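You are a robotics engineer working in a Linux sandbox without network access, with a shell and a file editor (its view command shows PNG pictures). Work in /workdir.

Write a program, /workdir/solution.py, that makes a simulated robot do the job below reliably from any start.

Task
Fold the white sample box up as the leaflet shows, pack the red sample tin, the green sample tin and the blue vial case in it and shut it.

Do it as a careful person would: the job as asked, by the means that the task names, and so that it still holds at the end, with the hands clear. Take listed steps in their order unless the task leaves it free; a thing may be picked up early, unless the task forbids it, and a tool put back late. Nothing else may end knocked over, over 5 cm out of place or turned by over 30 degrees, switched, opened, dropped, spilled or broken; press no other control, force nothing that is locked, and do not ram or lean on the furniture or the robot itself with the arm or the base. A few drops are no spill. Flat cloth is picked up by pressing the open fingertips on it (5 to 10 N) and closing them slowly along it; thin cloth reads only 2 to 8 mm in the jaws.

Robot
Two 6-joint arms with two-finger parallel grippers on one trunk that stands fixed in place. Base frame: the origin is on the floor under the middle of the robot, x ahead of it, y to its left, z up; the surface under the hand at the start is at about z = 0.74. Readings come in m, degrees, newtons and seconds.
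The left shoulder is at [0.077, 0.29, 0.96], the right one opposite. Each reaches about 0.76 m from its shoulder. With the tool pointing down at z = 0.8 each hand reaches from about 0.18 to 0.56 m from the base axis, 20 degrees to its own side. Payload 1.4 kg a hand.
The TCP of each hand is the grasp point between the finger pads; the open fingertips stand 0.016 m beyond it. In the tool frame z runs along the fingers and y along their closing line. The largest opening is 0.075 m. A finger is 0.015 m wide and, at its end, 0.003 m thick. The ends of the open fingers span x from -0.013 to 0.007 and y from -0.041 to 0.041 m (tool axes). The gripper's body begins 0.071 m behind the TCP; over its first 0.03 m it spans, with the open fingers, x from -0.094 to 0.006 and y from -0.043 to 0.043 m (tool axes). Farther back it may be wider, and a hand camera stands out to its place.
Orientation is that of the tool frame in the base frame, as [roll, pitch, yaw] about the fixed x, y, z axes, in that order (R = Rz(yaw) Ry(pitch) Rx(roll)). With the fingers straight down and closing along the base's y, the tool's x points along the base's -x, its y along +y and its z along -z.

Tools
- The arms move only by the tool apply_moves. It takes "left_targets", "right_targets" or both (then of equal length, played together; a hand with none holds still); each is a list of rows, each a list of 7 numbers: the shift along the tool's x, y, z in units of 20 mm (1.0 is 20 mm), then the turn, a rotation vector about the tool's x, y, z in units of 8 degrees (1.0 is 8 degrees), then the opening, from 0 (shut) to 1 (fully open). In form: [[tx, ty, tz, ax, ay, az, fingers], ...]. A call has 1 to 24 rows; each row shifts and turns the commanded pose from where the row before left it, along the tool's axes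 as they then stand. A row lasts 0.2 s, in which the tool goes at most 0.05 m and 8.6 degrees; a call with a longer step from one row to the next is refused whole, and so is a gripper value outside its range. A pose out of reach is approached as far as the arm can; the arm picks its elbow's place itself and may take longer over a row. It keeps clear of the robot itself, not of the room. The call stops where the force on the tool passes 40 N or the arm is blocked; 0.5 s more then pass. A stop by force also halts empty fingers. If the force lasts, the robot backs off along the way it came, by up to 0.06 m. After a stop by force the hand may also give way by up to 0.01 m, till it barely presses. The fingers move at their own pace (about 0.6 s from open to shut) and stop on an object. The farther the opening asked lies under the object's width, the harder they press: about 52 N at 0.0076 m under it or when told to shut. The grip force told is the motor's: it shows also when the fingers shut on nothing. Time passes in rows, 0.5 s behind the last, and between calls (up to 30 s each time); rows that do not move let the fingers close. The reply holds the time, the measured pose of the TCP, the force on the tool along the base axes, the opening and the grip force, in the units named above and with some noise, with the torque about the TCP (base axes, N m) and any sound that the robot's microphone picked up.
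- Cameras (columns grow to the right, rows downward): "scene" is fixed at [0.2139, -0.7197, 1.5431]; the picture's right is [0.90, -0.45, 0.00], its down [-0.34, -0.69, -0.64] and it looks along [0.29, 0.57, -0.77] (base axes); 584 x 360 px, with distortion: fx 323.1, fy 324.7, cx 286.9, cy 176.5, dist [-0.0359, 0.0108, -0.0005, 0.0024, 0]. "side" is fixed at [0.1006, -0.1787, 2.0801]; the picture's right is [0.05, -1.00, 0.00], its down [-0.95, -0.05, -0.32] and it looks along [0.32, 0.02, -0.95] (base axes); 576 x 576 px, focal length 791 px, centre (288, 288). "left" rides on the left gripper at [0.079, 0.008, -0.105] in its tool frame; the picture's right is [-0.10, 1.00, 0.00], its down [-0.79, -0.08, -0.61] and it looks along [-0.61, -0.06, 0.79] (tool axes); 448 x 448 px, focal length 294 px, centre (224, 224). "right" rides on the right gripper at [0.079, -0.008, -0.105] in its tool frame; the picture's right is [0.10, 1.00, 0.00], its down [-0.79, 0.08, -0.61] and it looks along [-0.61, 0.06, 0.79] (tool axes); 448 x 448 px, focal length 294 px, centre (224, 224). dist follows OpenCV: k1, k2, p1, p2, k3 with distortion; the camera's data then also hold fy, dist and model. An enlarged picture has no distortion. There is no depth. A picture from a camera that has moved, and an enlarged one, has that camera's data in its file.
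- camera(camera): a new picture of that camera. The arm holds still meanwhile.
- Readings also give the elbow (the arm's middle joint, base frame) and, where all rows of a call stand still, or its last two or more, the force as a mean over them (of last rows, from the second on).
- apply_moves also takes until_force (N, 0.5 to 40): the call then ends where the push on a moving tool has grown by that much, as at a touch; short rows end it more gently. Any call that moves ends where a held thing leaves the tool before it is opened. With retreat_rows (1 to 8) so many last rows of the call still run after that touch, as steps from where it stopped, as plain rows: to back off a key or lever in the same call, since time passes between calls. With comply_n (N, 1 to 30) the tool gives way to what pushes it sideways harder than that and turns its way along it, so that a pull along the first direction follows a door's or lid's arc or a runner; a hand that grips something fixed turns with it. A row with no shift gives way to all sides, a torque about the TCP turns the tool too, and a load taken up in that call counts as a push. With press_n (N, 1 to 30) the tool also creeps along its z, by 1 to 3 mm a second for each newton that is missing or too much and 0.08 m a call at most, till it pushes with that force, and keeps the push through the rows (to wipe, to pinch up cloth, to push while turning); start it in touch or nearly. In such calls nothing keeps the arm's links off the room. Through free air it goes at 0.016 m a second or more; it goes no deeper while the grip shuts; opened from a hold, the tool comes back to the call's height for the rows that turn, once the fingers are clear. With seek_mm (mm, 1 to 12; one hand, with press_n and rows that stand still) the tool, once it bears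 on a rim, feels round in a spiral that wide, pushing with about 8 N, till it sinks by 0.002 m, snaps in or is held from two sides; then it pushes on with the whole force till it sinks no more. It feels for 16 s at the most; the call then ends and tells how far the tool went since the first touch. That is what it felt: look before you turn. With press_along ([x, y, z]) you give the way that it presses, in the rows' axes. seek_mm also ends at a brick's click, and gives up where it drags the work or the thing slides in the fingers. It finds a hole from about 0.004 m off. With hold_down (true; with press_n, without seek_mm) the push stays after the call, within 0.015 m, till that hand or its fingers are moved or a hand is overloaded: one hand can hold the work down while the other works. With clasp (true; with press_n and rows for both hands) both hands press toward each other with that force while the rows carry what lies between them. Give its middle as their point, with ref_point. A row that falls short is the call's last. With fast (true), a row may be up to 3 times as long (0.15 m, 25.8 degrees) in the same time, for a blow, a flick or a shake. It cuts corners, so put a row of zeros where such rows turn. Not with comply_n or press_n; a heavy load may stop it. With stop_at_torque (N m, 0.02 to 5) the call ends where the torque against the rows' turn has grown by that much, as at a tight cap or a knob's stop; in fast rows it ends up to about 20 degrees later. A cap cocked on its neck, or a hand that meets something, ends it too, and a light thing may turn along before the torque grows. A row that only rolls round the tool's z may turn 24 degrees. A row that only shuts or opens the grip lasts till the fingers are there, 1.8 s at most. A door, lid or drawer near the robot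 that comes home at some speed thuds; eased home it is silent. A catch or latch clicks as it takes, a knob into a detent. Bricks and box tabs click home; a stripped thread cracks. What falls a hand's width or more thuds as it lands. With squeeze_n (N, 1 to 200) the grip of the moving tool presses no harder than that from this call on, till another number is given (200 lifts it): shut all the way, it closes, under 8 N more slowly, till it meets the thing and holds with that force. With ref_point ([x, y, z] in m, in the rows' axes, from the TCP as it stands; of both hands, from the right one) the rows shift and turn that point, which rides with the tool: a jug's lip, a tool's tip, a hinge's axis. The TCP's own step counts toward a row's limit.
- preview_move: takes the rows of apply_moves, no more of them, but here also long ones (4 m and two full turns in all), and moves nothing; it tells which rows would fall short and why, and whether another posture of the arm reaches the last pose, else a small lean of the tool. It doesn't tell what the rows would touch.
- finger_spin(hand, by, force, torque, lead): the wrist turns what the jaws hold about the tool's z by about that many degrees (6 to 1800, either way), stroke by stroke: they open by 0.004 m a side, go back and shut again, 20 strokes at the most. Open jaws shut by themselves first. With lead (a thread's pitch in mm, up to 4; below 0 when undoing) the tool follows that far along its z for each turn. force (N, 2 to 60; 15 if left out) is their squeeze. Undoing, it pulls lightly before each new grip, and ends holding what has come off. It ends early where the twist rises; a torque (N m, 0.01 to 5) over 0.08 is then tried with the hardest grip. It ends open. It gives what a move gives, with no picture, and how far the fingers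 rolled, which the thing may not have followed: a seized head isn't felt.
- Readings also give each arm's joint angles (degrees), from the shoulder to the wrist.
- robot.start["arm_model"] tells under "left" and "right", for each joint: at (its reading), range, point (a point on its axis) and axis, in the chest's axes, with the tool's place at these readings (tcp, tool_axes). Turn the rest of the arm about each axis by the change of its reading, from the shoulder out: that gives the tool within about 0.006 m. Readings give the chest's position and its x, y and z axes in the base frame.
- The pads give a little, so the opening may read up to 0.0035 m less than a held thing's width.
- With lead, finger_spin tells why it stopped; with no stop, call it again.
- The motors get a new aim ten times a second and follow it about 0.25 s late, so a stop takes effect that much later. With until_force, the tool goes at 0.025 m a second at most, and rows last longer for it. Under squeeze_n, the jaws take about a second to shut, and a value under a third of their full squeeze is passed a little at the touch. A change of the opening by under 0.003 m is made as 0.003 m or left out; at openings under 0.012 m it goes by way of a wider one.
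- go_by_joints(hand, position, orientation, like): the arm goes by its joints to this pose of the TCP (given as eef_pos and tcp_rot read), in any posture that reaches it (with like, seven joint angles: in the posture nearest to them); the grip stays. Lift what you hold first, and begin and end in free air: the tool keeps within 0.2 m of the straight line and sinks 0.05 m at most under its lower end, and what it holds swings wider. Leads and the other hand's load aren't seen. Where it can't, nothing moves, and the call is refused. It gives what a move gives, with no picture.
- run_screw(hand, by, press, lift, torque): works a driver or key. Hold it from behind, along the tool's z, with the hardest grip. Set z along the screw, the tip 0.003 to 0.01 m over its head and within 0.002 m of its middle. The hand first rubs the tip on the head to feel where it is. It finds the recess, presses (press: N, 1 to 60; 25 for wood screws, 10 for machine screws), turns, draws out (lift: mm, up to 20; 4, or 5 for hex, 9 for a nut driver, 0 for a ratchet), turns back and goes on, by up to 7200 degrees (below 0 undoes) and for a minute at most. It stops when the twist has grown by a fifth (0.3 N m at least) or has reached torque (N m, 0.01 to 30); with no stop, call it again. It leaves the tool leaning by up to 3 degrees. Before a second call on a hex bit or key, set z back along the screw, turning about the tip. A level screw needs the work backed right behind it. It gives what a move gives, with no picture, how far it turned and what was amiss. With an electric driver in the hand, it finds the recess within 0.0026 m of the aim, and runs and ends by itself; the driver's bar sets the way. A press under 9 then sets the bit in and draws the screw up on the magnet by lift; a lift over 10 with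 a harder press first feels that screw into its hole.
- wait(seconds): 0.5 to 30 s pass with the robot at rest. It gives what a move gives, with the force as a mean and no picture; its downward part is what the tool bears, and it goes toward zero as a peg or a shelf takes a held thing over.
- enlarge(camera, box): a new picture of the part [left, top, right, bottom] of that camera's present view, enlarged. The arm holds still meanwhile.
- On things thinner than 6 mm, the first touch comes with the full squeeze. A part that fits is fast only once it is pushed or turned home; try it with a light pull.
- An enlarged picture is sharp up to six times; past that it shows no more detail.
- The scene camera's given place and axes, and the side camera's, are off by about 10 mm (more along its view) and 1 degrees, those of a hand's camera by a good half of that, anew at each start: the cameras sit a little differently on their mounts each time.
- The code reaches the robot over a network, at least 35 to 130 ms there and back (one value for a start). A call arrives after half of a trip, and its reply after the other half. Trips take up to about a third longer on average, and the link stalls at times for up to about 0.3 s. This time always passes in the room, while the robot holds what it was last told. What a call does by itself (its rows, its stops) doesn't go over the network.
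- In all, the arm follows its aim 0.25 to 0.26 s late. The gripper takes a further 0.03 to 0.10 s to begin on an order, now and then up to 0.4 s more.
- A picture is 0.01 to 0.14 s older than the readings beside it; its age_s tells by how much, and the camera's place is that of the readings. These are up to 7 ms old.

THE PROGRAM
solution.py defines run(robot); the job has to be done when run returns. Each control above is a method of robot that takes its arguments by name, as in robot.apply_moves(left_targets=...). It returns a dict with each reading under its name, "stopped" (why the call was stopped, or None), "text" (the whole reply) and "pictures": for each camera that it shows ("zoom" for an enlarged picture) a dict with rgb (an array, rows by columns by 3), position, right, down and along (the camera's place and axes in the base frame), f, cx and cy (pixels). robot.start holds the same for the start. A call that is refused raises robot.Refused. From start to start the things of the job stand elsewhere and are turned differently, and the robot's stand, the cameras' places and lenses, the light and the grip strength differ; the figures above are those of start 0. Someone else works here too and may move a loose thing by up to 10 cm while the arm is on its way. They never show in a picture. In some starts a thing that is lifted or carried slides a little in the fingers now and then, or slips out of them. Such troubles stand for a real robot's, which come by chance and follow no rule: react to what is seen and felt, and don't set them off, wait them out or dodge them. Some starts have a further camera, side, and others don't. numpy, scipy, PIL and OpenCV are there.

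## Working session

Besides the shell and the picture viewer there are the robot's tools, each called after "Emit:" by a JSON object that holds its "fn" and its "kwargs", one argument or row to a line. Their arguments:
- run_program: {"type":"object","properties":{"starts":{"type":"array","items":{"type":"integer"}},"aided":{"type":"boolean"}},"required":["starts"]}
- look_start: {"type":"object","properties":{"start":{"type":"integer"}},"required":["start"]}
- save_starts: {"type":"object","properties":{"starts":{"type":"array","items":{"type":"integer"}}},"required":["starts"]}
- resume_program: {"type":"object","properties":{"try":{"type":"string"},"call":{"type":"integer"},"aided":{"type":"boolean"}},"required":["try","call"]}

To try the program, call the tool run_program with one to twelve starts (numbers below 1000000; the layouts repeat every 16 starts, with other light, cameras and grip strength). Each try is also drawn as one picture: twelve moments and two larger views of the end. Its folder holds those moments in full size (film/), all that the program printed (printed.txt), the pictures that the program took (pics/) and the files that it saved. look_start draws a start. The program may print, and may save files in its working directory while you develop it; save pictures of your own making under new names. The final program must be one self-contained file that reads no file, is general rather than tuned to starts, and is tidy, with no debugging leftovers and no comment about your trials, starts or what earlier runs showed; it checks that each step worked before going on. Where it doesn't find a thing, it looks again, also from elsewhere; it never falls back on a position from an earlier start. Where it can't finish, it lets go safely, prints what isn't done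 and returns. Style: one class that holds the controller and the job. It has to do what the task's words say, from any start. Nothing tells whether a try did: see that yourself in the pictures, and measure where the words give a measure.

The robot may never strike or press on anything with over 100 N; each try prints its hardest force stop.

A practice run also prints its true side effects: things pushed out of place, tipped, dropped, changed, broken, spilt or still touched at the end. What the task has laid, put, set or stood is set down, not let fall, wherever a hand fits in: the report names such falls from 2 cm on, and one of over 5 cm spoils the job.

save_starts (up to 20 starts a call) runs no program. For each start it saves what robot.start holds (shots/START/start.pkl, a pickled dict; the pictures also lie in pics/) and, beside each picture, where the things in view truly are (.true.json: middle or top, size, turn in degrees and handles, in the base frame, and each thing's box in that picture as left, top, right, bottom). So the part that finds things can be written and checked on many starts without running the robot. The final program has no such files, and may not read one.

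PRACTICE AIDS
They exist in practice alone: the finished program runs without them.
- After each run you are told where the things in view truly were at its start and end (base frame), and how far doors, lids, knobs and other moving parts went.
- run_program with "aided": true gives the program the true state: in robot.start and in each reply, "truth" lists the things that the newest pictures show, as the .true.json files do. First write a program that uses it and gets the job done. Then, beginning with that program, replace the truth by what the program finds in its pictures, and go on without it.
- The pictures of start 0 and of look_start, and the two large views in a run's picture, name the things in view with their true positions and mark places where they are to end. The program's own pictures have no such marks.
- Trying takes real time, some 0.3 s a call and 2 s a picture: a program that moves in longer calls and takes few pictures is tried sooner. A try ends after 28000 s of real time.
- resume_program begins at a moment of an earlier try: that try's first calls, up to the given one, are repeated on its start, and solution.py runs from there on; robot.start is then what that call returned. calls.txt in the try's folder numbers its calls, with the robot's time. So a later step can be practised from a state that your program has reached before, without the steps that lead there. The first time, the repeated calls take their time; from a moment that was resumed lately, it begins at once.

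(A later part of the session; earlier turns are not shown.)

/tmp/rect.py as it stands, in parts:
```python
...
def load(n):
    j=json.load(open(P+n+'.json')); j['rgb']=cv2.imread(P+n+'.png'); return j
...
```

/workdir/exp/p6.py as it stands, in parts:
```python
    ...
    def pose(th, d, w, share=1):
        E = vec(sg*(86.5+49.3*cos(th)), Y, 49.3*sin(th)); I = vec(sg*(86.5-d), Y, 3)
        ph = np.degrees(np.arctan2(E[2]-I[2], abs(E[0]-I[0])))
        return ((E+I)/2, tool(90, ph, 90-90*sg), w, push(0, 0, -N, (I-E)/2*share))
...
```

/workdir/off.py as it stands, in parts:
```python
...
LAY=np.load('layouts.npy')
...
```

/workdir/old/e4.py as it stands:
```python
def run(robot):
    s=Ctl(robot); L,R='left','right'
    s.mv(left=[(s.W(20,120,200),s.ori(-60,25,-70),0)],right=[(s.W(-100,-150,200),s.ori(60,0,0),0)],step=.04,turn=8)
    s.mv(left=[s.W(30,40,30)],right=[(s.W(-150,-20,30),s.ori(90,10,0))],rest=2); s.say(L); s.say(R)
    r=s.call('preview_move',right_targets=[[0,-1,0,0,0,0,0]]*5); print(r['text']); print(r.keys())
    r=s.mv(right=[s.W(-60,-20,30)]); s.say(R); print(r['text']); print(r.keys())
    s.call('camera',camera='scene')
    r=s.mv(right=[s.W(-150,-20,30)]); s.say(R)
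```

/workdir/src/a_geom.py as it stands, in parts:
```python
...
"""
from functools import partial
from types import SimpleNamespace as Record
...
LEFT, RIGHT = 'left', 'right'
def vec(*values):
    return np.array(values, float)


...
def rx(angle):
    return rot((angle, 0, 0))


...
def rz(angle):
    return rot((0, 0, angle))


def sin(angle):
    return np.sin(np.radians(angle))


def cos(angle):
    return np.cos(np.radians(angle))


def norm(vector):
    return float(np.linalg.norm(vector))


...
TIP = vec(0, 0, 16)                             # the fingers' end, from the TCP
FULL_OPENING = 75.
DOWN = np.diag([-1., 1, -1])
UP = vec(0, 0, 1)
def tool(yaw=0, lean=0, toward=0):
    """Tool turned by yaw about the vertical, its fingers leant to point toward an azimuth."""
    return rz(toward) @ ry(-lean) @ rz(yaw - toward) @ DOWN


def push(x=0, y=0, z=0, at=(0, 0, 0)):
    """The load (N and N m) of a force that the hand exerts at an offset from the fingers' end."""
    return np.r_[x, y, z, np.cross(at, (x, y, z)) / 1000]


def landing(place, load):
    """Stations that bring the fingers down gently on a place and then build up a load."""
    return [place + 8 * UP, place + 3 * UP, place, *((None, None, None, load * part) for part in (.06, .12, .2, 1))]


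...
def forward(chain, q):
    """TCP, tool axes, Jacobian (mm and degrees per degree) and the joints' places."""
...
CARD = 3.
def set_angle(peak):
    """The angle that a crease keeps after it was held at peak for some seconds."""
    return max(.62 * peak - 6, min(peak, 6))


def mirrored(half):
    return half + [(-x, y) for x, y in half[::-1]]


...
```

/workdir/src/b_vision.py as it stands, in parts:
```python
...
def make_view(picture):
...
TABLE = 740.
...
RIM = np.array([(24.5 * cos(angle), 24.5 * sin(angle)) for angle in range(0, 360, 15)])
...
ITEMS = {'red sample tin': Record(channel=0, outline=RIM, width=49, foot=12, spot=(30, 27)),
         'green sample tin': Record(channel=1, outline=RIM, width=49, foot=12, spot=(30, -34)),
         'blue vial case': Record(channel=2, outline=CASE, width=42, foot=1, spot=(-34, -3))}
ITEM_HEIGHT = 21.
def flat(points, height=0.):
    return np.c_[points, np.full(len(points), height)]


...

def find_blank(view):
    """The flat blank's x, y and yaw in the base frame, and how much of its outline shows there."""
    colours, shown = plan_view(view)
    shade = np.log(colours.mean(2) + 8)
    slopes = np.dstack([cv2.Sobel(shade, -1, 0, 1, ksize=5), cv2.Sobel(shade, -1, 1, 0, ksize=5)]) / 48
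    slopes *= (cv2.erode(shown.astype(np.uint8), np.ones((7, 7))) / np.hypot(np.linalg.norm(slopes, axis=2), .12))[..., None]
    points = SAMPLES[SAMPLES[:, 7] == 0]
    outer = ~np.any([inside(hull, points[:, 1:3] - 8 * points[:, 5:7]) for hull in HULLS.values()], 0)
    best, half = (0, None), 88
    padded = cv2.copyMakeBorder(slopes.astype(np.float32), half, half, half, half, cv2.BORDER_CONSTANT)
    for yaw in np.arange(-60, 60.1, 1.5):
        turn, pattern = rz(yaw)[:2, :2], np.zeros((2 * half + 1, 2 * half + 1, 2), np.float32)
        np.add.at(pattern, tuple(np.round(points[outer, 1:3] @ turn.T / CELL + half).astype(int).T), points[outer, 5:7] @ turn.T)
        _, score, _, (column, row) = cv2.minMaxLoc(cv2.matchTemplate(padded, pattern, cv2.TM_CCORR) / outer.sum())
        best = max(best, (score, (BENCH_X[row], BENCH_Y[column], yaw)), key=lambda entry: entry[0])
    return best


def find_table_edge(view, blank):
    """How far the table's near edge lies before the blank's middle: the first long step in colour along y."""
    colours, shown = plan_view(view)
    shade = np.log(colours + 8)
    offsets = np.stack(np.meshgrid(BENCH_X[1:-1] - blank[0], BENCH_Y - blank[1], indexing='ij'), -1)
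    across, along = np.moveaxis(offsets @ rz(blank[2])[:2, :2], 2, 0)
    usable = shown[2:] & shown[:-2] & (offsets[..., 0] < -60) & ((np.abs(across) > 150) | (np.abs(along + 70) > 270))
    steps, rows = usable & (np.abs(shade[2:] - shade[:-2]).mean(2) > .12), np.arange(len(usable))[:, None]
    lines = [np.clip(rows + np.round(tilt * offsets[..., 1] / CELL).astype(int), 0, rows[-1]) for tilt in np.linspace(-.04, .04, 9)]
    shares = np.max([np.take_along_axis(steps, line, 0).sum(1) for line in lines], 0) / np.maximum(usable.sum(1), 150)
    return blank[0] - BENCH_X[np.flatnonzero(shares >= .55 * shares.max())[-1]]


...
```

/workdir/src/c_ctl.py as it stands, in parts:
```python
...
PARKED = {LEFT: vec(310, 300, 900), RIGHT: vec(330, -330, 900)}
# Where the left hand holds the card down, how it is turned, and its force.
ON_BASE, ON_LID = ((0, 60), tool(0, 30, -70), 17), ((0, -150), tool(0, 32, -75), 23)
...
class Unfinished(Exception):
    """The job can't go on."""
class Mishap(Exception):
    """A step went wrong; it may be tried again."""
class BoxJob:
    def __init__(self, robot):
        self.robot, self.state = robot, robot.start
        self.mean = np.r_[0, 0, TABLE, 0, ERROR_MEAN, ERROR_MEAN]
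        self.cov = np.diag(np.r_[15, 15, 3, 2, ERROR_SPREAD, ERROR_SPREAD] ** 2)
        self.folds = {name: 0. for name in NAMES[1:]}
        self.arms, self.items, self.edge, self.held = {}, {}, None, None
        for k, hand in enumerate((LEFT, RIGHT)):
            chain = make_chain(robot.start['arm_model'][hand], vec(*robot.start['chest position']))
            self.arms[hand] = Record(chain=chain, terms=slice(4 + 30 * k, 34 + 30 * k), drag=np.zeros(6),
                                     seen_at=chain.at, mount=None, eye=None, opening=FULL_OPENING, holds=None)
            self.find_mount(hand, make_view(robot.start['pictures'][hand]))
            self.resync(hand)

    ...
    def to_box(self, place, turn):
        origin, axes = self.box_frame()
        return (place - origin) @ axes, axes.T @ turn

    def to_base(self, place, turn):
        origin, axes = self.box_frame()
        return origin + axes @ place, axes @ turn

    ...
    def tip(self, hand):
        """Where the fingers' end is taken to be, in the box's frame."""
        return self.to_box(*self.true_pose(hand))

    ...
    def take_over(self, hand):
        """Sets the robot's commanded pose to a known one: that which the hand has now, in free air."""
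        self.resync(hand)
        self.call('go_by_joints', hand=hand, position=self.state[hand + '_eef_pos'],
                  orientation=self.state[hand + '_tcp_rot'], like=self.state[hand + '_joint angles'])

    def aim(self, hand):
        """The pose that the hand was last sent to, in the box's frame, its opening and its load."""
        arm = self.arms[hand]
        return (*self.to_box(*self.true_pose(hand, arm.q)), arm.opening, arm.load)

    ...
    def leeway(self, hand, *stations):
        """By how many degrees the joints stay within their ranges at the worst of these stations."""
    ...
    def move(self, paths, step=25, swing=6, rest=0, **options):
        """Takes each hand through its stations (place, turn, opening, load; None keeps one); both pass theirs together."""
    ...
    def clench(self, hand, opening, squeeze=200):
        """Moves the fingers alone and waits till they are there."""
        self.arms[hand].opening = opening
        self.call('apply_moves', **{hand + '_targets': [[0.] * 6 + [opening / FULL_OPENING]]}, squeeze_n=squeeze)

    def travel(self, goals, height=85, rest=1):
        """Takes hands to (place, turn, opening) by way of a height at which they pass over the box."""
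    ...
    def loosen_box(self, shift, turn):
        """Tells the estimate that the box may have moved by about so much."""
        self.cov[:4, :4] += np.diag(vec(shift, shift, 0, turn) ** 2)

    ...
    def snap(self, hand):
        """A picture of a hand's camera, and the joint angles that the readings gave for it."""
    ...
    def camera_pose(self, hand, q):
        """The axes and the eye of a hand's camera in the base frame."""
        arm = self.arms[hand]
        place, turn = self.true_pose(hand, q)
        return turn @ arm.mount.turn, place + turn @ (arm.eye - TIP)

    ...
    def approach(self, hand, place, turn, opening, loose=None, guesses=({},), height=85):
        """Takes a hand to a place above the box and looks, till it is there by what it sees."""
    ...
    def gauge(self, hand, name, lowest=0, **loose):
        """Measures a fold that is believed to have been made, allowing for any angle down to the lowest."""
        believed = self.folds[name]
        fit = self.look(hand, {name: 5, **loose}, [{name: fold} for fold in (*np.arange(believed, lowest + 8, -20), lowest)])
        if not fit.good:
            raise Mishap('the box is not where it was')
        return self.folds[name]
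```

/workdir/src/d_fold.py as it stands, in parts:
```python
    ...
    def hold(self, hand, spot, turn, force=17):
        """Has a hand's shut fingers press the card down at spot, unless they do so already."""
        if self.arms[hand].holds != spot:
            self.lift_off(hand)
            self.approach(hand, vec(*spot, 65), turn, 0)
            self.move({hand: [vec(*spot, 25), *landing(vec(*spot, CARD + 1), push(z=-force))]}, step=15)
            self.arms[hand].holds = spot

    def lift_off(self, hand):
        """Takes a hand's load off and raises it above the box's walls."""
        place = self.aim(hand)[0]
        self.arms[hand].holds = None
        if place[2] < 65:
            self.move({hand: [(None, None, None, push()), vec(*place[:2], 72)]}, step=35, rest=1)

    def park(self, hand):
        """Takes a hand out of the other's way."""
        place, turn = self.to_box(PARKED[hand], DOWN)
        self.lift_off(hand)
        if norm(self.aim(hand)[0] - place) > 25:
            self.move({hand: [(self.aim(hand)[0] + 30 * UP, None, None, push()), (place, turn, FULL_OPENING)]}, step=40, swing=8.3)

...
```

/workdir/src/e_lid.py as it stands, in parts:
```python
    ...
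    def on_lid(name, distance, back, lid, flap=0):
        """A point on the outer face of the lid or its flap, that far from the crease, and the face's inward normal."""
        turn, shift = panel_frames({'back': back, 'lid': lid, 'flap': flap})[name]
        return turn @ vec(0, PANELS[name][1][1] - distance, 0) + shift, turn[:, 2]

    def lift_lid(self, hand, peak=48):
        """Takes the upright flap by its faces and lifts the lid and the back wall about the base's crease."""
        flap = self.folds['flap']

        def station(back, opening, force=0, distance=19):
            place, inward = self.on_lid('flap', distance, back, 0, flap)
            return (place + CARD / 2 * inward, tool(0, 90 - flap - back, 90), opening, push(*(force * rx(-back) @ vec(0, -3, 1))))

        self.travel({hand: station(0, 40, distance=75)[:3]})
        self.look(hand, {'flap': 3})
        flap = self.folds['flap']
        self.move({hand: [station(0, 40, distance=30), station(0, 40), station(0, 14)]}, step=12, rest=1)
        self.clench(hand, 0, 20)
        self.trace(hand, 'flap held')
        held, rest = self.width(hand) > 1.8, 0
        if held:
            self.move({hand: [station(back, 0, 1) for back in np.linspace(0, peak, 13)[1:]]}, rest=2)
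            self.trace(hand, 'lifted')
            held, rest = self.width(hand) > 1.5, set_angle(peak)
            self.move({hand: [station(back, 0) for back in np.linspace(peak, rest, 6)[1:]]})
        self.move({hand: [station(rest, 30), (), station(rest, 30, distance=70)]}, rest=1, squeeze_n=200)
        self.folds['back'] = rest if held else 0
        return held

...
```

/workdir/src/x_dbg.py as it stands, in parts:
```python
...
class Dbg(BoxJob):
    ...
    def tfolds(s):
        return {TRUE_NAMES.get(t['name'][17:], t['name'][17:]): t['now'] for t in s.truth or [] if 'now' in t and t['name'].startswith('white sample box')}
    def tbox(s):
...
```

```bash
cd /workdir; python3 - <<'E'
p='src/e_lid.py'; s=open(p).read()
s=s[:s.index("    def lift_lid(self")]+'''    def lift_lid(self, peak=48):
        """Takes the upright flap by its faces and lifts the lid and the back wall about the base's crease."""
        def station(back, opening, force=0, distance=19):
            place, inward = self.on_lid('flap', distance, back, 0, flap)
            return (place + CARD / 2 * inward, tool(0, 90 - flap - back, 90), opening, push(*(force * rx(-back) @ vec(0, -3, 1))))

        if self.folds['back'] > 11:
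            return True
        self.hold(LEFT, (0, 5), tool(0, 30, -70))
        flap = self.folds['flap']
        self.approach(RIGHT, *station(0, 40, distance=75)[:3], {'flap': 3})
        flap = self.folds['flap']
        self.move({RIGHT: [station(0, 40, distance=30), station(0, 40), station(0, 14)]}, step=12, rest=1)
        self.clench(RIGHT, 0, 20)
        self.trace(RIGHT, 'flap held')
        rest = 0
        if self.width(RIGHT) > 1.8:
            rest = set_angle(peak)
            self.move({RIGHT: [station(back, 0, 1) for back in np.linspace(0, peak, 13)[1:]]}, rest=2)
            self.trace(RIGHT, 'lifted')
            self.move({RIGHT: [station(back, 0) for back in np.linspace(peak, rest, 6)[1:]]})
        self.move({RIGHT: [station(rest, 30), (), station(rest, 30, distance=80)]}, rest=1, squeeze_n=200)
        self.folds['back'] = max(rest - 5, 0)
        return self.gauge(RIGHT, 'back', 0, lid=2, flap=3) > 11

    def raise_lid(self):
        """Pushes the lifted lid over the upright from behind, sets both its creases and eases it back."""
        def station(angle, force=0, gap=0):
            place, inward = self.on_lid('lid', 130, min(angle, 90), max(angle - 90, 0))
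            return place - (3 + gap + 20 * sin(max(53 - angle, 0))) * inward, tool(0, 50, 90), 0, push(*(force * inward))

        if not self.lift_lid():
            return False
        self.hold(LEFT, (0, 5), tool(0, 30, -70))
        rest = self.folds['back'] + self.folds['lid']
        start = station(rest, gap=12)
        self.travel({RIGHT: (start[0] + (0, -60, 30), *start[1:3])}, height=130 + rest)
        self.move({RIGHT: [start[0] + (0, -35, 5), start, *(station(angle, .8) for angle in np.linspace(rest, 120, 18))]})
        self.call('wait', seconds=4)
        self.trace(RIGHT, 'peak')
        self.move({RIGHT: [*(station(angle) for angle in np.linspace(114, 48, 10)), station(48)[0] + (0, -50, 0),
                           (BEHIND_LID, tool(0, 45, 90), FULL_OPENING)]}, rest=1)
        self.folds.update(back=43, lid=12)
        self.lift_off(LEFT)
        self.travel({LEFT: (vec(0, 20, 150), tool(0, 35, -90), FULL_OPENING)})
        return self.gauge(LEFT, 'back', 0, lid=4) > 32

    def swing_lid(self):
        """The right hand's open jaws bring the lid over till one fingertip is on it and the other behind the back wall."""
        def jaws(back, lid, force, gap=0):
            place, inward = self.on_lid('lid', 57, back, lid)
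            return (place - gap * inward - FULL_OPENING / 2 * vec(0, cos(45), sin(45)), tool(0, 45, 90), FULL_OPENING,
                    push(*(force * inward)))

        def stop(force, gap=0):
            return vec(0, 85 + gap, 28), tool(0, 45, -90), 0, push(y=-force)

        self.approach(LEFT, stop(0, 15)[0] + 60 * UP, *stop(0)[1:3], {'back': 5, 'lid': 4})
        back, lid = self.folds['back'], self.folds['lid']
        start = jaws(back, lid, 0, 24)
        self.move({RIGHT: [(vec(0, *self.aim(RIGHT)[0][1:]), *start[1:3])]})
        self.move({LEFT: [stop(0, 15), stop(0, 5), stop(0)], RIGHT: [start[0] + (0, -40, 15), start[0] + (0, -15, 0), start]}, rest=1)
        self.trace(RIGHT, 'behind')
        for way in ([(fold, lid, 1.5) for fold in np.linspace(back, 90, 8)], [(90, fold, 2) for fold in np.linspace(lid, 62, 8)]):
            stations = [jaws(*pose) for pose in way]
            self.move({RIGHT: stations, LEFT: [stop(station[3][1] / 2) for station in stations]}, step=10, rest=1)
            self.trace(RIGHT, 'over')
        self.move({RIGHT: [self.aim(RIGHT)[0] + (0, 4, 0)]}, rest=1)
        self.folds.update({'back': 90, 'lid': 60, 'far back ear': 91, 'near back ear': 91})
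        self.move({LEFT: [stop(0, 30), vec(0, 125, 135)]}, rest=1)
        self.loosen_box(4, 1.5)
        fit = self.look(LEFT, {'lid': 5, 'flap': 4}, [{'lid': fold} for fold in (60, 48, 72, 36)])
        return fit.good and 42 < self.folds['lid'] < 72

    def tuck_flap(self):
        """The left hand takes the lid's front corner between its fingertips, bends the flap in and leads it into the box."""
        rest, lid = self.folds['flap'], self.folds['lid']
        backing = self.aim(RIGHT)[3]

        def corner(fold, flap, gap=0):
            upper, down = self.on_lid('lid', 122, 90, fold)
            lower, inward = self.on_lid('flap', 24, 90, fold, flap)
            span = lower - upper - gap / 2 * inward
            return (upper + span / 2 - gap * down, tool(0, max(np.degrees(np.arctan2(-span[2], span[1])), -6), -90), norm(span),
                    push(*(.11 * max(flap - rest, 0) * inward + (gap == 0) * down)))

        first, middle = corner(lid, rest, 16), max(lid, 65)
        self.move({LEFT: [self.aim(LEFT)[0] + 30 * UP, (first[0] + (0, 10, 20), *first[1:3]), first, corner(lid, rest, 7)]},
                  step=15, rest=1)
        self.trace(LEFT, 'near')
        for way in ([(lid, rest), ((lid + middle) / 2, rest + 5), (middle, rest + 10)],
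                    [(middle, flap) for flap in np.linspace(rest + 15, 110, 5)],
                    [(fold, 110) for fold in (70, 73, 76)], [(78, 110), (80, 107), (82, 102)]):
            stations = [corner(*pose) for pose in way]
            self.move({LEFT: stations, RIGHT: [(None, None, None, backing + push(y=-station[3][1])) for station in stations]},
                      step=8, rest=1)
            self.trace(LEFT, 'tuck')
        upper = self.on_lid('lid', 122, 90, 82)[0]
        self.move({LEFT: [(upper + (0, 18, 0), tool(0), 36, push(z=-1))], RIGHT: [(None, None, None, backing)]}, rest=1)
        self.trace(LEFT, 'above')
        # One fingertip comes to rest on the front wall's ridge, so the other leaves the lid flush with it.
        self.move({LEFT: [(vec(0, 58, height), tool(0), 36, push(z=-force)) for height, force in ((66, 1), (59, 2), (53, 3), (51, 6))]},
                  step=8, rest=1)
        self.trace(LEFT, 'pressed')
        self.move({RIGHT: [(self.aim(RIGHT)[0] + (0, -60, 30), None, None, push()), BEHIND_LID]})
        self.call('wait', seconds=3)
        self.trace(LEFT, 'pressed')
        self.move({LEFT: [(None, None, None, push()), vec(0, 70, 90), (vec(0, 125, 135), tool(0, 45, -90), 0)]})

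    def shut_lid(self):
        """Shuts the lid with its wings and flap inside, and sees that it stays so."""
        before = {name: self.folds[name] for name in ('back', 'lid', 'flap')}
        if self.swing_lid():
            self.tuck_flap()
        else:
            self.move({RIGHT: [(self.aim(RIGHT)[0] + (0, -60, 0), None, None, push()), BEHIND_LID]})
        self.call('wait', seconds=3)
        self.loosen_box(5, 2)
        self.folds.update(back=88, lid=92, flap=86)
        sprung = [{'back': 86, 'lid': 80}, {'back': 85, 'lid': 66, 'flap': before['flap']}, {**before, 'back': 75, 'lid': 52},
                  {**before, 'back': 56, 'lid': 45}, {**before, 'back': 52, 'lid': 28}]
        fit = self.look(LEFT, {'back': 3, 'lid': 3}, [{}, *sprung])
        if not fit.good:
            raise Mishap('the lid cannot be made out')
        return self.folds['back'] > 80 and self.folds['back'] + self.folds['lid'] > 174
'''
open(p,'w').write(s)
p='src/c_ctl.py'; s=open(p).read()
s=s.replace("# Where the left hand holds","""BEHIND_LID = vec(0, -280, 100)
SHOULDER = vec(77, 290)     # the left one, from above
# From where the left camera seeks the items (base frame), and the row in which they wait while the box is folded.
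VANTAGES = [vec(300, 130, 960), vec(390, 30, 950), vec(400, 240, 950), vec(250, 260, 950), vec(330, -80, 970)]
WAITING_ROW = 250
# The room that the flat blank and the fingers at its edges take up.
ROOM = np.array(mirrored([(90, -345), (180, -260), (180, 100), (115, 212)]), np.float32)
# Where the left hand holds""")
open(p,'w').write(s)
E
cat > src/f_items.py <<'E'

    # ------------------------------------------------------------ the items

    def note_items(self, view, turn, eye):
        """Notes where the items lie that a picture shows; turn and eye are its camera's in the base frame."""
        seen = {}
        for name in ITEMS:
            found = find_item(view, name, turn, eye - self.mean[2] * UP)
            if found and self.edge - 15 < found.place[0] < 750 and -450 < found.place[1] < 430:
                seen[name] = found
                old = self.items.get(name)
                if old is None or found.misfit < 3 or norm(found.place - old.place) > 60:
                    self.items[name] = found
        self.trace(LEFT, seen)
        return seen

    def see_items(self):
        view, q = self.snap(LEFT)
        return self.note_items(view, *self.camera_pose(LEFT, q))

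    def seek(self, names):
        """Looks for items from one place after another, and lastly with the fixed cameras."""
        for name in names:
            self.items.pop(name, None)
        for vantage in VANTAGES:
            self.travel({LEFT: (*self.to_box(vantage, DOWN), FULL_OPENING)})
            self.see_items()
            if all(name in self.items and self.items[name].misfit < 3 for name in names):
                return True
        for view in self.fixed_views():
            if any(name not in self.items for name in names):
                self.note_items(view, view.turn, view.eye)
        return all(name in self.items for name in names)

    def item_place(self, name):
        """Where an item lies in the box's frame, and its outline there."""
        found = self.items[name]
        place, turn = self.to_box(vec(*found.place[:2], self.mean[2]), rz(found.yaw))
        return place, place[:2] + ITEMS[name].outline @ turn[:2, :2].T

    def in_box(self, name):
        return self.folds['front'] > 60 and (np.abs(self.item_place(name)[0][:2]) < 80).all()

    def packed(self, name):
        """Whether an item lies flat on the box's floor, clear of where the wings and the flap come down."""
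        outline, found = self.item_place(name)[1], self.items[name]
        return (np.abs(outline + (0, 2)) < (72, 64)).all() and found.misfit < 3 and found.place[2] < 11

    def clearance(self, name, points):
        """How far points in the box's frame stay from the other items."""
        outlines = [self.item_place(other)[1].astype(np.float32) for other in self.items if other != name]
        return min((-cv2.pointPolygonTest(outline, tuple(map(float, point[:2])), True) for outline in outlines for point in points),
                   default=99)

    def grasp_for(self, name):
        """The best place, turn and opening for taking an item from straight above; None if it is too far for that."""
        item, place, best = ITEMS[name], self.item_place(name)[0], (-np.inf, None)
        if item.outline is RIM:
            yaws = np.arange(-90, 91, 15)
        else:
            yaws = (self.items[name].yaw - self.mean[3]) % 180 + vec(0, -180)
        for yaw in yaws:
            for opening in (FULL_OPENING, item.width + 12):
                fingers = np.array([place + rz(yaw) @ vec(x, side * (opening / 2 + y), 0)
                                    for side in (1, -1) for x in (-7, 20) for y in (0, 9)])
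                room = self.clearance(name, fingers)
                if self.in_box(name):
                    room = min(room, (vec(85, 75) - 10 - np.abs(fingers[:, :2])).min())
                merit = min(room, 8) + opening / 30 - abs(yaw + self.mean[3]) / 60
                if merit > best[0] and self.leeway(LEFT, (place, tool(yaw)), (place + 70 * UP, tool(yaw))) > 3:
                    best = merit, (place + (1 + CARD * self.in_box(name)) * UP, tool(yaw), opening)
        return best[1]

    def touch_for(self, name):
        """The place, turn and opening for setting the fingertips on the top of an item, however far it lies."""
        place, way = self.item_place(name)[0] + ITEM_HEIGHT * UP, self.items[name].place[:2] - SHOULDER
        toward = np.degrees(np.arctan2(way[1], way[0])) - self.mean[3]
        turns = [tool(toward + 75, lean, toward) for lean in range(10, 61, 5)]
        return place, next((turn for turn in turns if self.leeway(LEFT, (place, turn), (place + 65 * UP, turn)) > 5), turns[-1]), 0

    def hover(self, name):
        """Brings the open hand over an item and looks, till the item lies where it was believed to."""
        for _ in range(5):
            if name not in self.items and not self.seek([name]):
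                break
            before = self.items[name]
            place, turn, _ = self.grasp_for(name) or self.touch_for(name)
            self.travel({LEFT: (place + 65 * UP, turn, FULL_OPENING)})
            found = self.see_items().get(name)
            if found is None:
                del self.items[name]
                continue
            self.items[name] = found
            turned = 0 if ITEMS[name].outline is RIM else abs((found.yaw - before.yaw + 90) % 180 - 90)
            if norm((found.place - before.place)[:2]) < (22 if found.misfit < 3 else 6) and turned < 25:
                return
        raise Mishap(f'the {name} is not found')

    def waiting_spot(self, name, poses, sliding=False):
        """A spot (base frame) within reach that is clear of the other items and of the box at these poses."""
        start, radius = self.items[name].place[:2], 25 if ITEMS[name].outline is RIM else 40

        def merit(spot):
            way = np.linspace(start, spot, 12)[1:] if sliding else spot[None]
            room = self.clearance(name, self.to_box(flat(way, TABLE), DOWN)[0]) - radius
            return min(room, 22) + min(self.room_left(spot, poses) - 24, 0) - norm(spot - start) / 60

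        rows = (WAITING_ROW,) if self.folds['front'] < 60 else (WAITING_ROW, WAITING_ROW - 35, WAITING_ROW - 70)
        return max((vec(x, y) for x in np.arange(max(self.edge + 20 + radius, 280), 600, 8) for y in rows
                    if norm(vec(x, y) - SHOULDER) < 462), key=merit)

    def room_left(self, point, poses):
        """How far a point (base frame) stays from the room that the box takes up at these poses."""
        room = ROOM if self.folds['front'] < 60 else np.minimum(ROOM, np.float32((180, 130)))
        return min(-cv2.pointPolygonTest(room, tuple(map(float, (point - pose[:2]) @ rz(pose[2])[:2, :2])), True) for pose in poses)

    def draw_near(self, name, poses):
        """Slides an item that is too far to be grasped to a waiting spot, under the shut fingertips."""
        place, turn, _ = self.touch_for(name)
        spot = self.waiting_spot(name, poses, sliding=True)
        goal = self.to_box(vec(*spot, self.mean[2] + ITEM_HEIGHT), DOWN)[0]
        along = (goal - place) / norm(goal - place)
        self.move({LEFT: [(place + 40 * UP, turn, 0), place + 20 * UP, *landing(place, push(z=-10))]}, step=12)
        self.trace(LEFT, 'on item')
        self.move({LEFT: [(None, None, None, push(*(4 * along[:2]), -10)), goal]}, step=14, rest=1)
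        self.trace(LEFT, 'drawn')
        reached = self.tip(LEFT)[0]
        self.move({LEFT: [(vec(*reached[:2], ITEM_HEIGHT), None, None, push(z=-5))]})
        self.lift_off(LEFT)
        self.items[name].place = self.to_base(reached, DOWN)[0] * (1, 1, 0)

    def pick(self, name):
        """Takes the item under the open hand and lifts it just clear of the others."""
        place, turn, opening = self.grasp_for(name)
        self.move({LEFT: [(place + 45 * UP, turn, opening), place + 25 * UP, *landing(place, push(z=-3))]}, step=12, rest=1)
        self.clench(LEFT, 0, 40)
        self.trace(LEFT, 'picked')
        if not self.has(name):
            self.move({LEFT: [(None, None, opening), (), ()]}, squeeze_n=200)
            self.lift_off(LEFT)
            return False
        self.held = name
        self.move({LEFT: [(None, None, None, push()), place + 28 * UP]}, step=12)
        return True

    def has(self, name):
        return abs(self.width(LEFT) - ITEMS[name].width + 1) < 6 and self.grip(LEFT) > 10

    def set_down(self, place, turn):
        """Lowers the held item till it stands, lets go of it and raises the hand; False if it has slipped out."""
        name, kept = self.held, self.has(self.held)
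        if kept:
            self.move({LEFT: [(place + 26 * UP, turn), place + 16 * UP, *landing(place, push(z=-3))]}, step=10, rest=1)
            self.trace(LEFT, 'set down')
            kept = self.has(name)
        self.held = None
        place, turn = self.aim(LEFT)[:2]
        self.move({LEFT: [(None, None, ITEMS[name].width + 9, push()), (), (), place + 14 * UP, place + 32 * UP,
                          (vec(*place[:2], 72), None)]}, step=14, squeeze_n=200)
        self.move({LEFT: [(None, None, FULL_OPENING)]}, rest=2)
        self.items[name].place = self.to_base(place, turn)[0] * (1, 1, 0)
        if name not in self.see_items():
            del self.items[name]
        return kept

    def clear_away(self, name, poses):
        """Sees to it that an item lies out of the way of the box at these poses."""
        def clear():
            outline = self.to_base(flat(self.item_place(name)[1]).T * 0, DOWN)
            return min(self.room_left(point, poses) for point in self.items[name].place[:2]
                       + ITEMS[name].outline @ rz(self.items[name].yaw)[:2, :2].T) > 0

        if name in self.items and clear():
            return True
        self.hover(name)
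        if clear():
            return True
        if self.grasp_for(name) is None:
            self.draw_near(name, poses)
            self.hover(name)
        elif self.pick(name):
            goal, turn = self.to_box(vec(*self.waiting_spot(name, poses), self.mean[2] + 1), DOWN)
            self.move({LEFT: [(goal + 28 * UP, turn)]}, rest=1)
            self.set_down(goal, turn)
        return name in self.items and clear()

    def pack(self, name):
        """Sets an item down on its spot in the box."""
        item = ITEMS[name]
        self.hover(name)
        if self.packed(name) and norm(self.item_place(name)[0][:2] - item.spot) < 12:
            return True
        if self.grasp_for(name) is None:
            self.draw_near(name, [self.mean[[0, 1, 3]]])
            self.hover(name)
        if self.grasp_for(name) is None or not self.pick(name):
            return False
        start, spot = self.aim(LEFT)[0], vec(*item.spot, CARD + 1)
        turn = max((tool(90), tool(-90)), key=lambda turn: self.leeway(LEFT, (spot, turn)))
        before = vec(spot[0], 145, 28) if start[1] > 145 else start
        self.move({LEFT: [(before, turn if start[1] > 145 else None), vec(*before[:2], 61), (vec(*spot[:2], 61), turn)]}, rest=2)
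        if self.has(name):
            fit, arm = self.look(LEFT), self.arms[LEFT]
            if not fit.good:
                raise Mishap('the box is not where it was')
            found = find_item(fit.view, name, DOWN @ arm.mount.turn, DOWN @ (arm.eye - TIP))
            self.trace(LEFT, {name: found})
            if found and found.misfit < 3:
                spot = spot - turn @ DOWN @ vec(np.clip(found.place[0], -15, 15), 0, 0)
            self.move({LEFT: [vec(*spot[:2], 58)]})
        kept = self.set_down(spot, turn)
        return kept and name in self.items and self.packed(name)
E
sed -i "/outline = self.to_base(flat(self.item_place/d" src/f_items.py
cat > src/g_job.py <<'E'

    # ------------------------------------------------------------ the job

    def fixed_views(self):
        return [make_view(self.call('camera', camera=name)['pictures'][name])
                for name in ('side', 'scene') if name in self.cameras]

    def survey(self):
        """Finds the flat blank and the table's edge, and calibrates both hands on the blank."""
        views = self.fixed_views()
        finds = [(view, *find_blank(view)) for view in views]
        finds = [(view, pose) for view, score, pose in finds if score > .5]
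        if not finds:
            self.park(RIGHT)
            self.park(LEFT)
            return False
        self.mean[[0, 1, 3]] = finds[0][1]
        self.cov[:4], self.cov[:, :4] = 0, 0
        self.cov[:4, :4] = np.diag(vec(*[12 if len(finds) > 1 else 25] * 2, 2, 1.5) ** 2)
        margin = max(find_table_edge(*found) for found in finds) if len(finds) == 1 else find_table_edge(*finds[0])
        self.park(LEFT)
        for hand, shoulder, spot, turn in ((RIGHT, SHOULDER * (1, -1), (-20, -40, 90), tool(0)),
                                           (LEFT, SHOULDER, (-30, 130, 120), tool(0, 25, -70))):
            place = self.to_base(vec(*spot), turn)[0]
            place[:2] = shoulder + (place[:2] - shoulder) * min(1, 450 / norm(place[:2] - shoulder))
            self.travel({hand: (*self.to_box(place, turn), FULL_OPENING)}, rest=3)
            if not self.look(hand).good:
                return False
            if hand == RIGHT:
                self.park(RIGHT)
        self.edge = self.mean[0] - margin
        return True

    def plan_route(self):
        """Which side wall is raised first, where that is done, and where the rest of the box is folded."""
        x, y, yaw = self.mean[[0, 1, 3]]
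        bench = vec(max(400, self.edge + 100), -20, 0)
        first = 'near side' if yaw > 3 and x > 385 else 'far side'
        stage = vec(min(x, 440) if first == 'near side' else min(x, bench[0] + 5), max(y, -130), yaw)
        return first, stage, bench

    def recover(self):
        """After a mishap: sets down what is held, raises both hands and takes their true poses as the commanded ones."""
        for hand in self.arms:
            if hand == LEFT and self.held:
                continue
            for rows in ([(None, None, min(self.width(hand) + 15, FULL_OPENING), push()), (), ()],
                         [self.aim(hand)[0] + np.clip(95 - self.tip(hand)[0][2], 10, 80) * UP]):
                with suppress(Mishap):
                    self.move({hand: rows}, squeeze_n=200)
            self.arms[hand].holds = None
            self.take_over(hand)
        if self.held:
            place, turn = self.aim(LEFT)[:2]
            with suppress(Mishap):
                self.set_down(vec(*place[:2], 2), turn)
            self.held = None
            self.take_over(LEFT)
        self.loosen_box(8, 3)

    def attempt(self, what, step, *arguments, tries=4):
        """Does a step, and does it again till its own check shows that it has worked."""
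        trouble = 'its check failed'
        for _ in range(tries):
            try:
                self.trace(None, what)
                if step(*arguments):
                    return
            except Mishap as mishap:
                trouble = mishap
                self.trace(None, f'MISHAP {mishap}')
                self.recover()
        raise Unfinished(f'could not {what}: {trouble}')

    def steps(self):
        """The job's steps in their order: what each is, its method and its arguments."""
        yield 'find the blank', self.survey
        yield 'find the items', self.seek, list(ITEMS)
        first, stage, bench = self.plan_route()
        second = 'far side' if first == 'near side' else 'near side'
        route = [*np.linspace(self.mean[[0, 1, 3]], stage, 6)[2:], *np.linspace(stage, bench, 8)]
        for name in sorted(ITEMS, key=lambda name: norm(self.items[name].place[:2] - SHOULDER)):
            yield f'move the {name} out of the way', self.clear_away, name, route
        yield 'bring the blank within reach', self.slide, stage
        yield f'raise the {first}', self.sweep, first
        yield 'set the box straight', self.carry, first, bench
        for name in (second, 'near wing', 'far wing', 'flap', 'inner'):
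            yield f'break the crease of the {name}', self.pinch, name
        for name in (second, first):
            yield f'raise the {name}', self.sweep, name
        for end in ('back', 'front'):
            for which in ('far', 'near'):
                yield f'fold in the {which} {end} ear', self.fold_ear, which, end
        yield 'roll the front wall over the ears', self.roll_front
        for name in ('near wing', 'far wing', 'flap'):
            yield f'fold the {name}', self.sweep, name
        yield 'raise the lid', self.raise_lid
        for name in ITEMS:
            yield f'pack the {name}', self.pack, name
        yield 'shut the lid', self.shut_lid

    def work(self):
        try:
            for hand in self.arms:
                self.take_over(hand)
            for what, step, *arguments in self.steps():
                self.attempt(what, step, *arguments)
            print('The box is folded, packed and shut.')
        except (Unfinished, self.robot.Refused) as trouble:
            print(f'Not done: {trouble}; the steps after that were left out.')
        with suppress(Mishap, self.robot.Refused):
            self.recover()
E
python3 - <<'E'
p='/workdir/src/a_geom.py'; s=open(p).read()
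s=s.replace("from functools","from contextlib import suppress\nfrom functools"); open(p,'w').write(s)
p='/workdir/src/c_ctl.py'; s=open(p).read()
s=s.replace("self.robot, self.state = robot, robot.start\n","self.robot, self.state, self.cameras = robot, robot.start, list(robot.start['pictures'])\n"); open(p,'w').write(s)
E
cat > dry.py <<'E'
"dry run of the whole job with perfect kinematics: least joint margin, wrist distance and wrist x for each step"
exec(open('/workdir/off.py').read())
EDGE={0:312,2:312,7:312,8:312,1:262,3:262,4:262,5:262,11:262,14:262}
class Dry(BoxJob):
    def __init__(s,n):
        st=pickle.load(open(f'shots/{n}/start.pkl','rb')); BoxJob.__init__(s,Record(start=st,Refused=KeyError)); s.n=n; s.T={}
        for f in glob.glob(f'shots/{n}/pics/*.true.json'):
            j=json.load(open(f)); j=j if isinstance(j,list) else j.get('things',j)
            for t in j: s.T.setdefault(t['name'],t)
        s.true={k:Record(place=vec(*s.T[k]['centre'][:2],0)*1000,yaw=s.T[k]['yaw'],misfit=0) for k in ITEMS}; s.edge=EDGE.get(n%16,212); s.reset()
    def reset(s): s.low=(99,); s.gap=999; s.wx=999; s.rows=0; s.notes=''
    def call(s,c,**k):
        s.rows+=len(k.get('left_targets',k.get('right_targets',[])))+3+k.get('seconds',0)*5
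        return {'stopped':None,'text':'click click'}
    def read_joints(s,h): return getattr(s.arms[h],'q',s.arms[h].chain.at)
    def read_pose(s,h): return forward(s.arms[h].chain,s.read_joints(h))[:2]
    def width(s,h): return ITEMS[s.held].width if s.held and h==LEFT else 46
    def has(s,n): return True
    def grip(s,h): return 20
    def trace(s,*a): pass
    def fixed_views(s): return []
    def command_for(s,arm,place,turn,load):
        r=BoxJob.command_for(s,arm,place,turn,load); q=arm.q; c=arm.chain
        m=np.r_[np.minimum(q-c.range[0],c.range[1]-q),(q[2]-25)/2]; h='L' if arm is s.arms[LEFT] else 'R'
        if m.min()<s.low[0]: s.low=(m.min(),h+str(m.argmin()),place.round())
        W=[forward(a.chain,a.q)[3][4] for a in s.arms.values()]; s.gap=min(s.gap,norm(W[0]-W[1])); s.wx=min(s.wx,forward(c,q)[3][4][0])
        return r
    def look(s,h,loose=None,guesses=({},)):
        s.folds.update(guesses[0])
        for k in loose or {}:
            if 'ear' in k and s.folds[k]>60: s.folds[k]=max(s.folds[k],90)
        return Record(good=True,view=None)
    def see_items(s):
        for k in ITEMS: s.items.setdefault(k,s.true[k])
        return dict(s.items)
    def set_down(s,place,turn):
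        n=s.held; r=BoxJob.set_down(s,place,turn); s.items[n].yaw=np.degrees(np.arctan2(-turn[1,0],-turn[0,0]))+s.mean[3]; s.notes+=f' put {s.items[n].place[:2].round()}'; return r
    def draw_near(s,n,p):
        a=s.items[n].place[:2]; t=s.touch_for(n)[1]; BoxJob.draw_near(s,n,p); s.notes+=f' draw {a}->{s.items[n].place[:2].round()} lean {np.degrees(np.arccos(-t[2,2])):.0f}'
    def survey(s):
        b=s.T['white sample box']; pose=(b['centre'][0]*1000,b['centre'][1]*1000,b['yaw']%360-180)
        s.fixed_views=lambda:[None]; globals()['find_blank']=lambda v:(1,pose); globals()['find_table_edge']=lambda v,p:p[0]-s.edge
        return BoxJob.survey(s)
find_item=lambda *a:None
for n in map(int,sys.argv[2:]):
    s=Dry(n); tot=0; print('== layout',n,LAY[n][:2]*1000,np.degrees(LAY[n][2]).round(),'edge',s.edge)
    for what,step,*a in s.steps():
        s.reset()
        try: ok=step(*a); ok=ok or step(*a)
        except Mishap as m: ok=m
        tot+=s.rows*.2
        if what.startswith('bring'): s.notes+=f' {a[0]}'
        if s.rows and (ok is not True and ok is not np.True_ or s.low[0]<float(sys.argv[1]) or s.gap<215 or s.wx<215 or s.notes): print(f'  {what[:34]:34s} {ok} low {s.low[0]:.0f} {s.low[1:]} gap {s.gap:.0f} wx {s.wx:.0f} {s.rows*.2:.0f}s{s.notes}'.replace('array',''))
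    print('  total',round(tot))
E
time python3 dry.py 99 15
```

```text
== layout 15 [353.  -45.2] -352.0 edge 212
  find the blank                     True low 13 ('L3', ([-22., 325., 224.])) gap 251 wx 340 10s
  find the items                     True low 8 ('L3', ([-28., 181., 235.])) gap 449 wx 354 2s
  raise the far side                 True low 5 ('L3', ([-28., 181., 249.])) gap 157 wx 327 50s
  set the box straight               True low 14 ('R6', ([ 94., -45.,  82.])) gap 240 wx 372 15s
  break the crease of the near side  True low 8 ('R3', ([-105.,  -35.,   19.])) gap 344 wx 307 21s
  break the crease of the near wing  True low 8 ('R3', ([ -98., -222.,   16.])) gap 351 wx 311 21s
  break the crease of the far wing   True low 22 ('R6', ([ 100., -222.,   85.])) gap 514 wx 331 21s
  break the crease of the flap       True low 22 ('R6', ([ 100., -222.,   85.])) gap 520 wx 478 22s
  break the crease of the inner      True low 14 ('L3', ([ -5., 154.,  19.])) gap 372 wx 393 24s
  raise the near side                True low 26 ('R3', ([ -70., -310.,  160.])) gap 120 wx 259 25s
  fold in the far back ear           True low 14 ('R6', ([  98., -113.,   96.])) gap 164 wx 304 25s
  fold in the near back ear          True low 9 ('R5', ([ -99., -112.,   73.])) gap 130 wx 342 26s
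  fold in the far front ear          True low 7 ('L6', ([ 98., 113.,  96.])) gap 139 wx 429 34s
  fold in the near front ear         True low 2 ('L5', ([-99., 112.,  73.])) gap 107 wx 340 26s
  roll the front wall over the ears  True low 2 ('L3', ([-57.,  78.,  80.])) gap 136 wx 420 27s
  fold the near wing                 True low 1 ('L3', ([-57.,  78.,  85.])) gap 22 wx 289 25s
  fold the far wing                  True low 17 ('R6', ([ 150., -205.,   85.])) gap 174 wx 330 18s
  fold the flap                      True low 26 ('R6', ([ 111., -205.,   85.])) gap 225 wx 481 16s
  raise the lid                      True low 0 ('R3', ([   0., -320.,  149.])) gap 234 wx 441 41s
  pack the red sample tin            True low 4 ('L6', ([136., 270.,  85.])) gap 378 wx 458 34s draw [588. 240.]->[536. 250.] lean 10 put [430.   7.]
  pack the green sample tin          a pose is out of reach low -0 ('L5', ([30., 78., 61.])) gap 382 wx 349 9s
  pack the blue vial case            True low 19 ('L6', ([-34.,  -3.,  72.])) gap 355 wx 350 21s put [366. -23.]
  shut the lid                       True low 1 ('L3', ([  0.,  51., 150.])) gap 207 wx 390 43s
  total 557
real	0m5.918s
user	0m5.922s
sys	0m0.104s
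```

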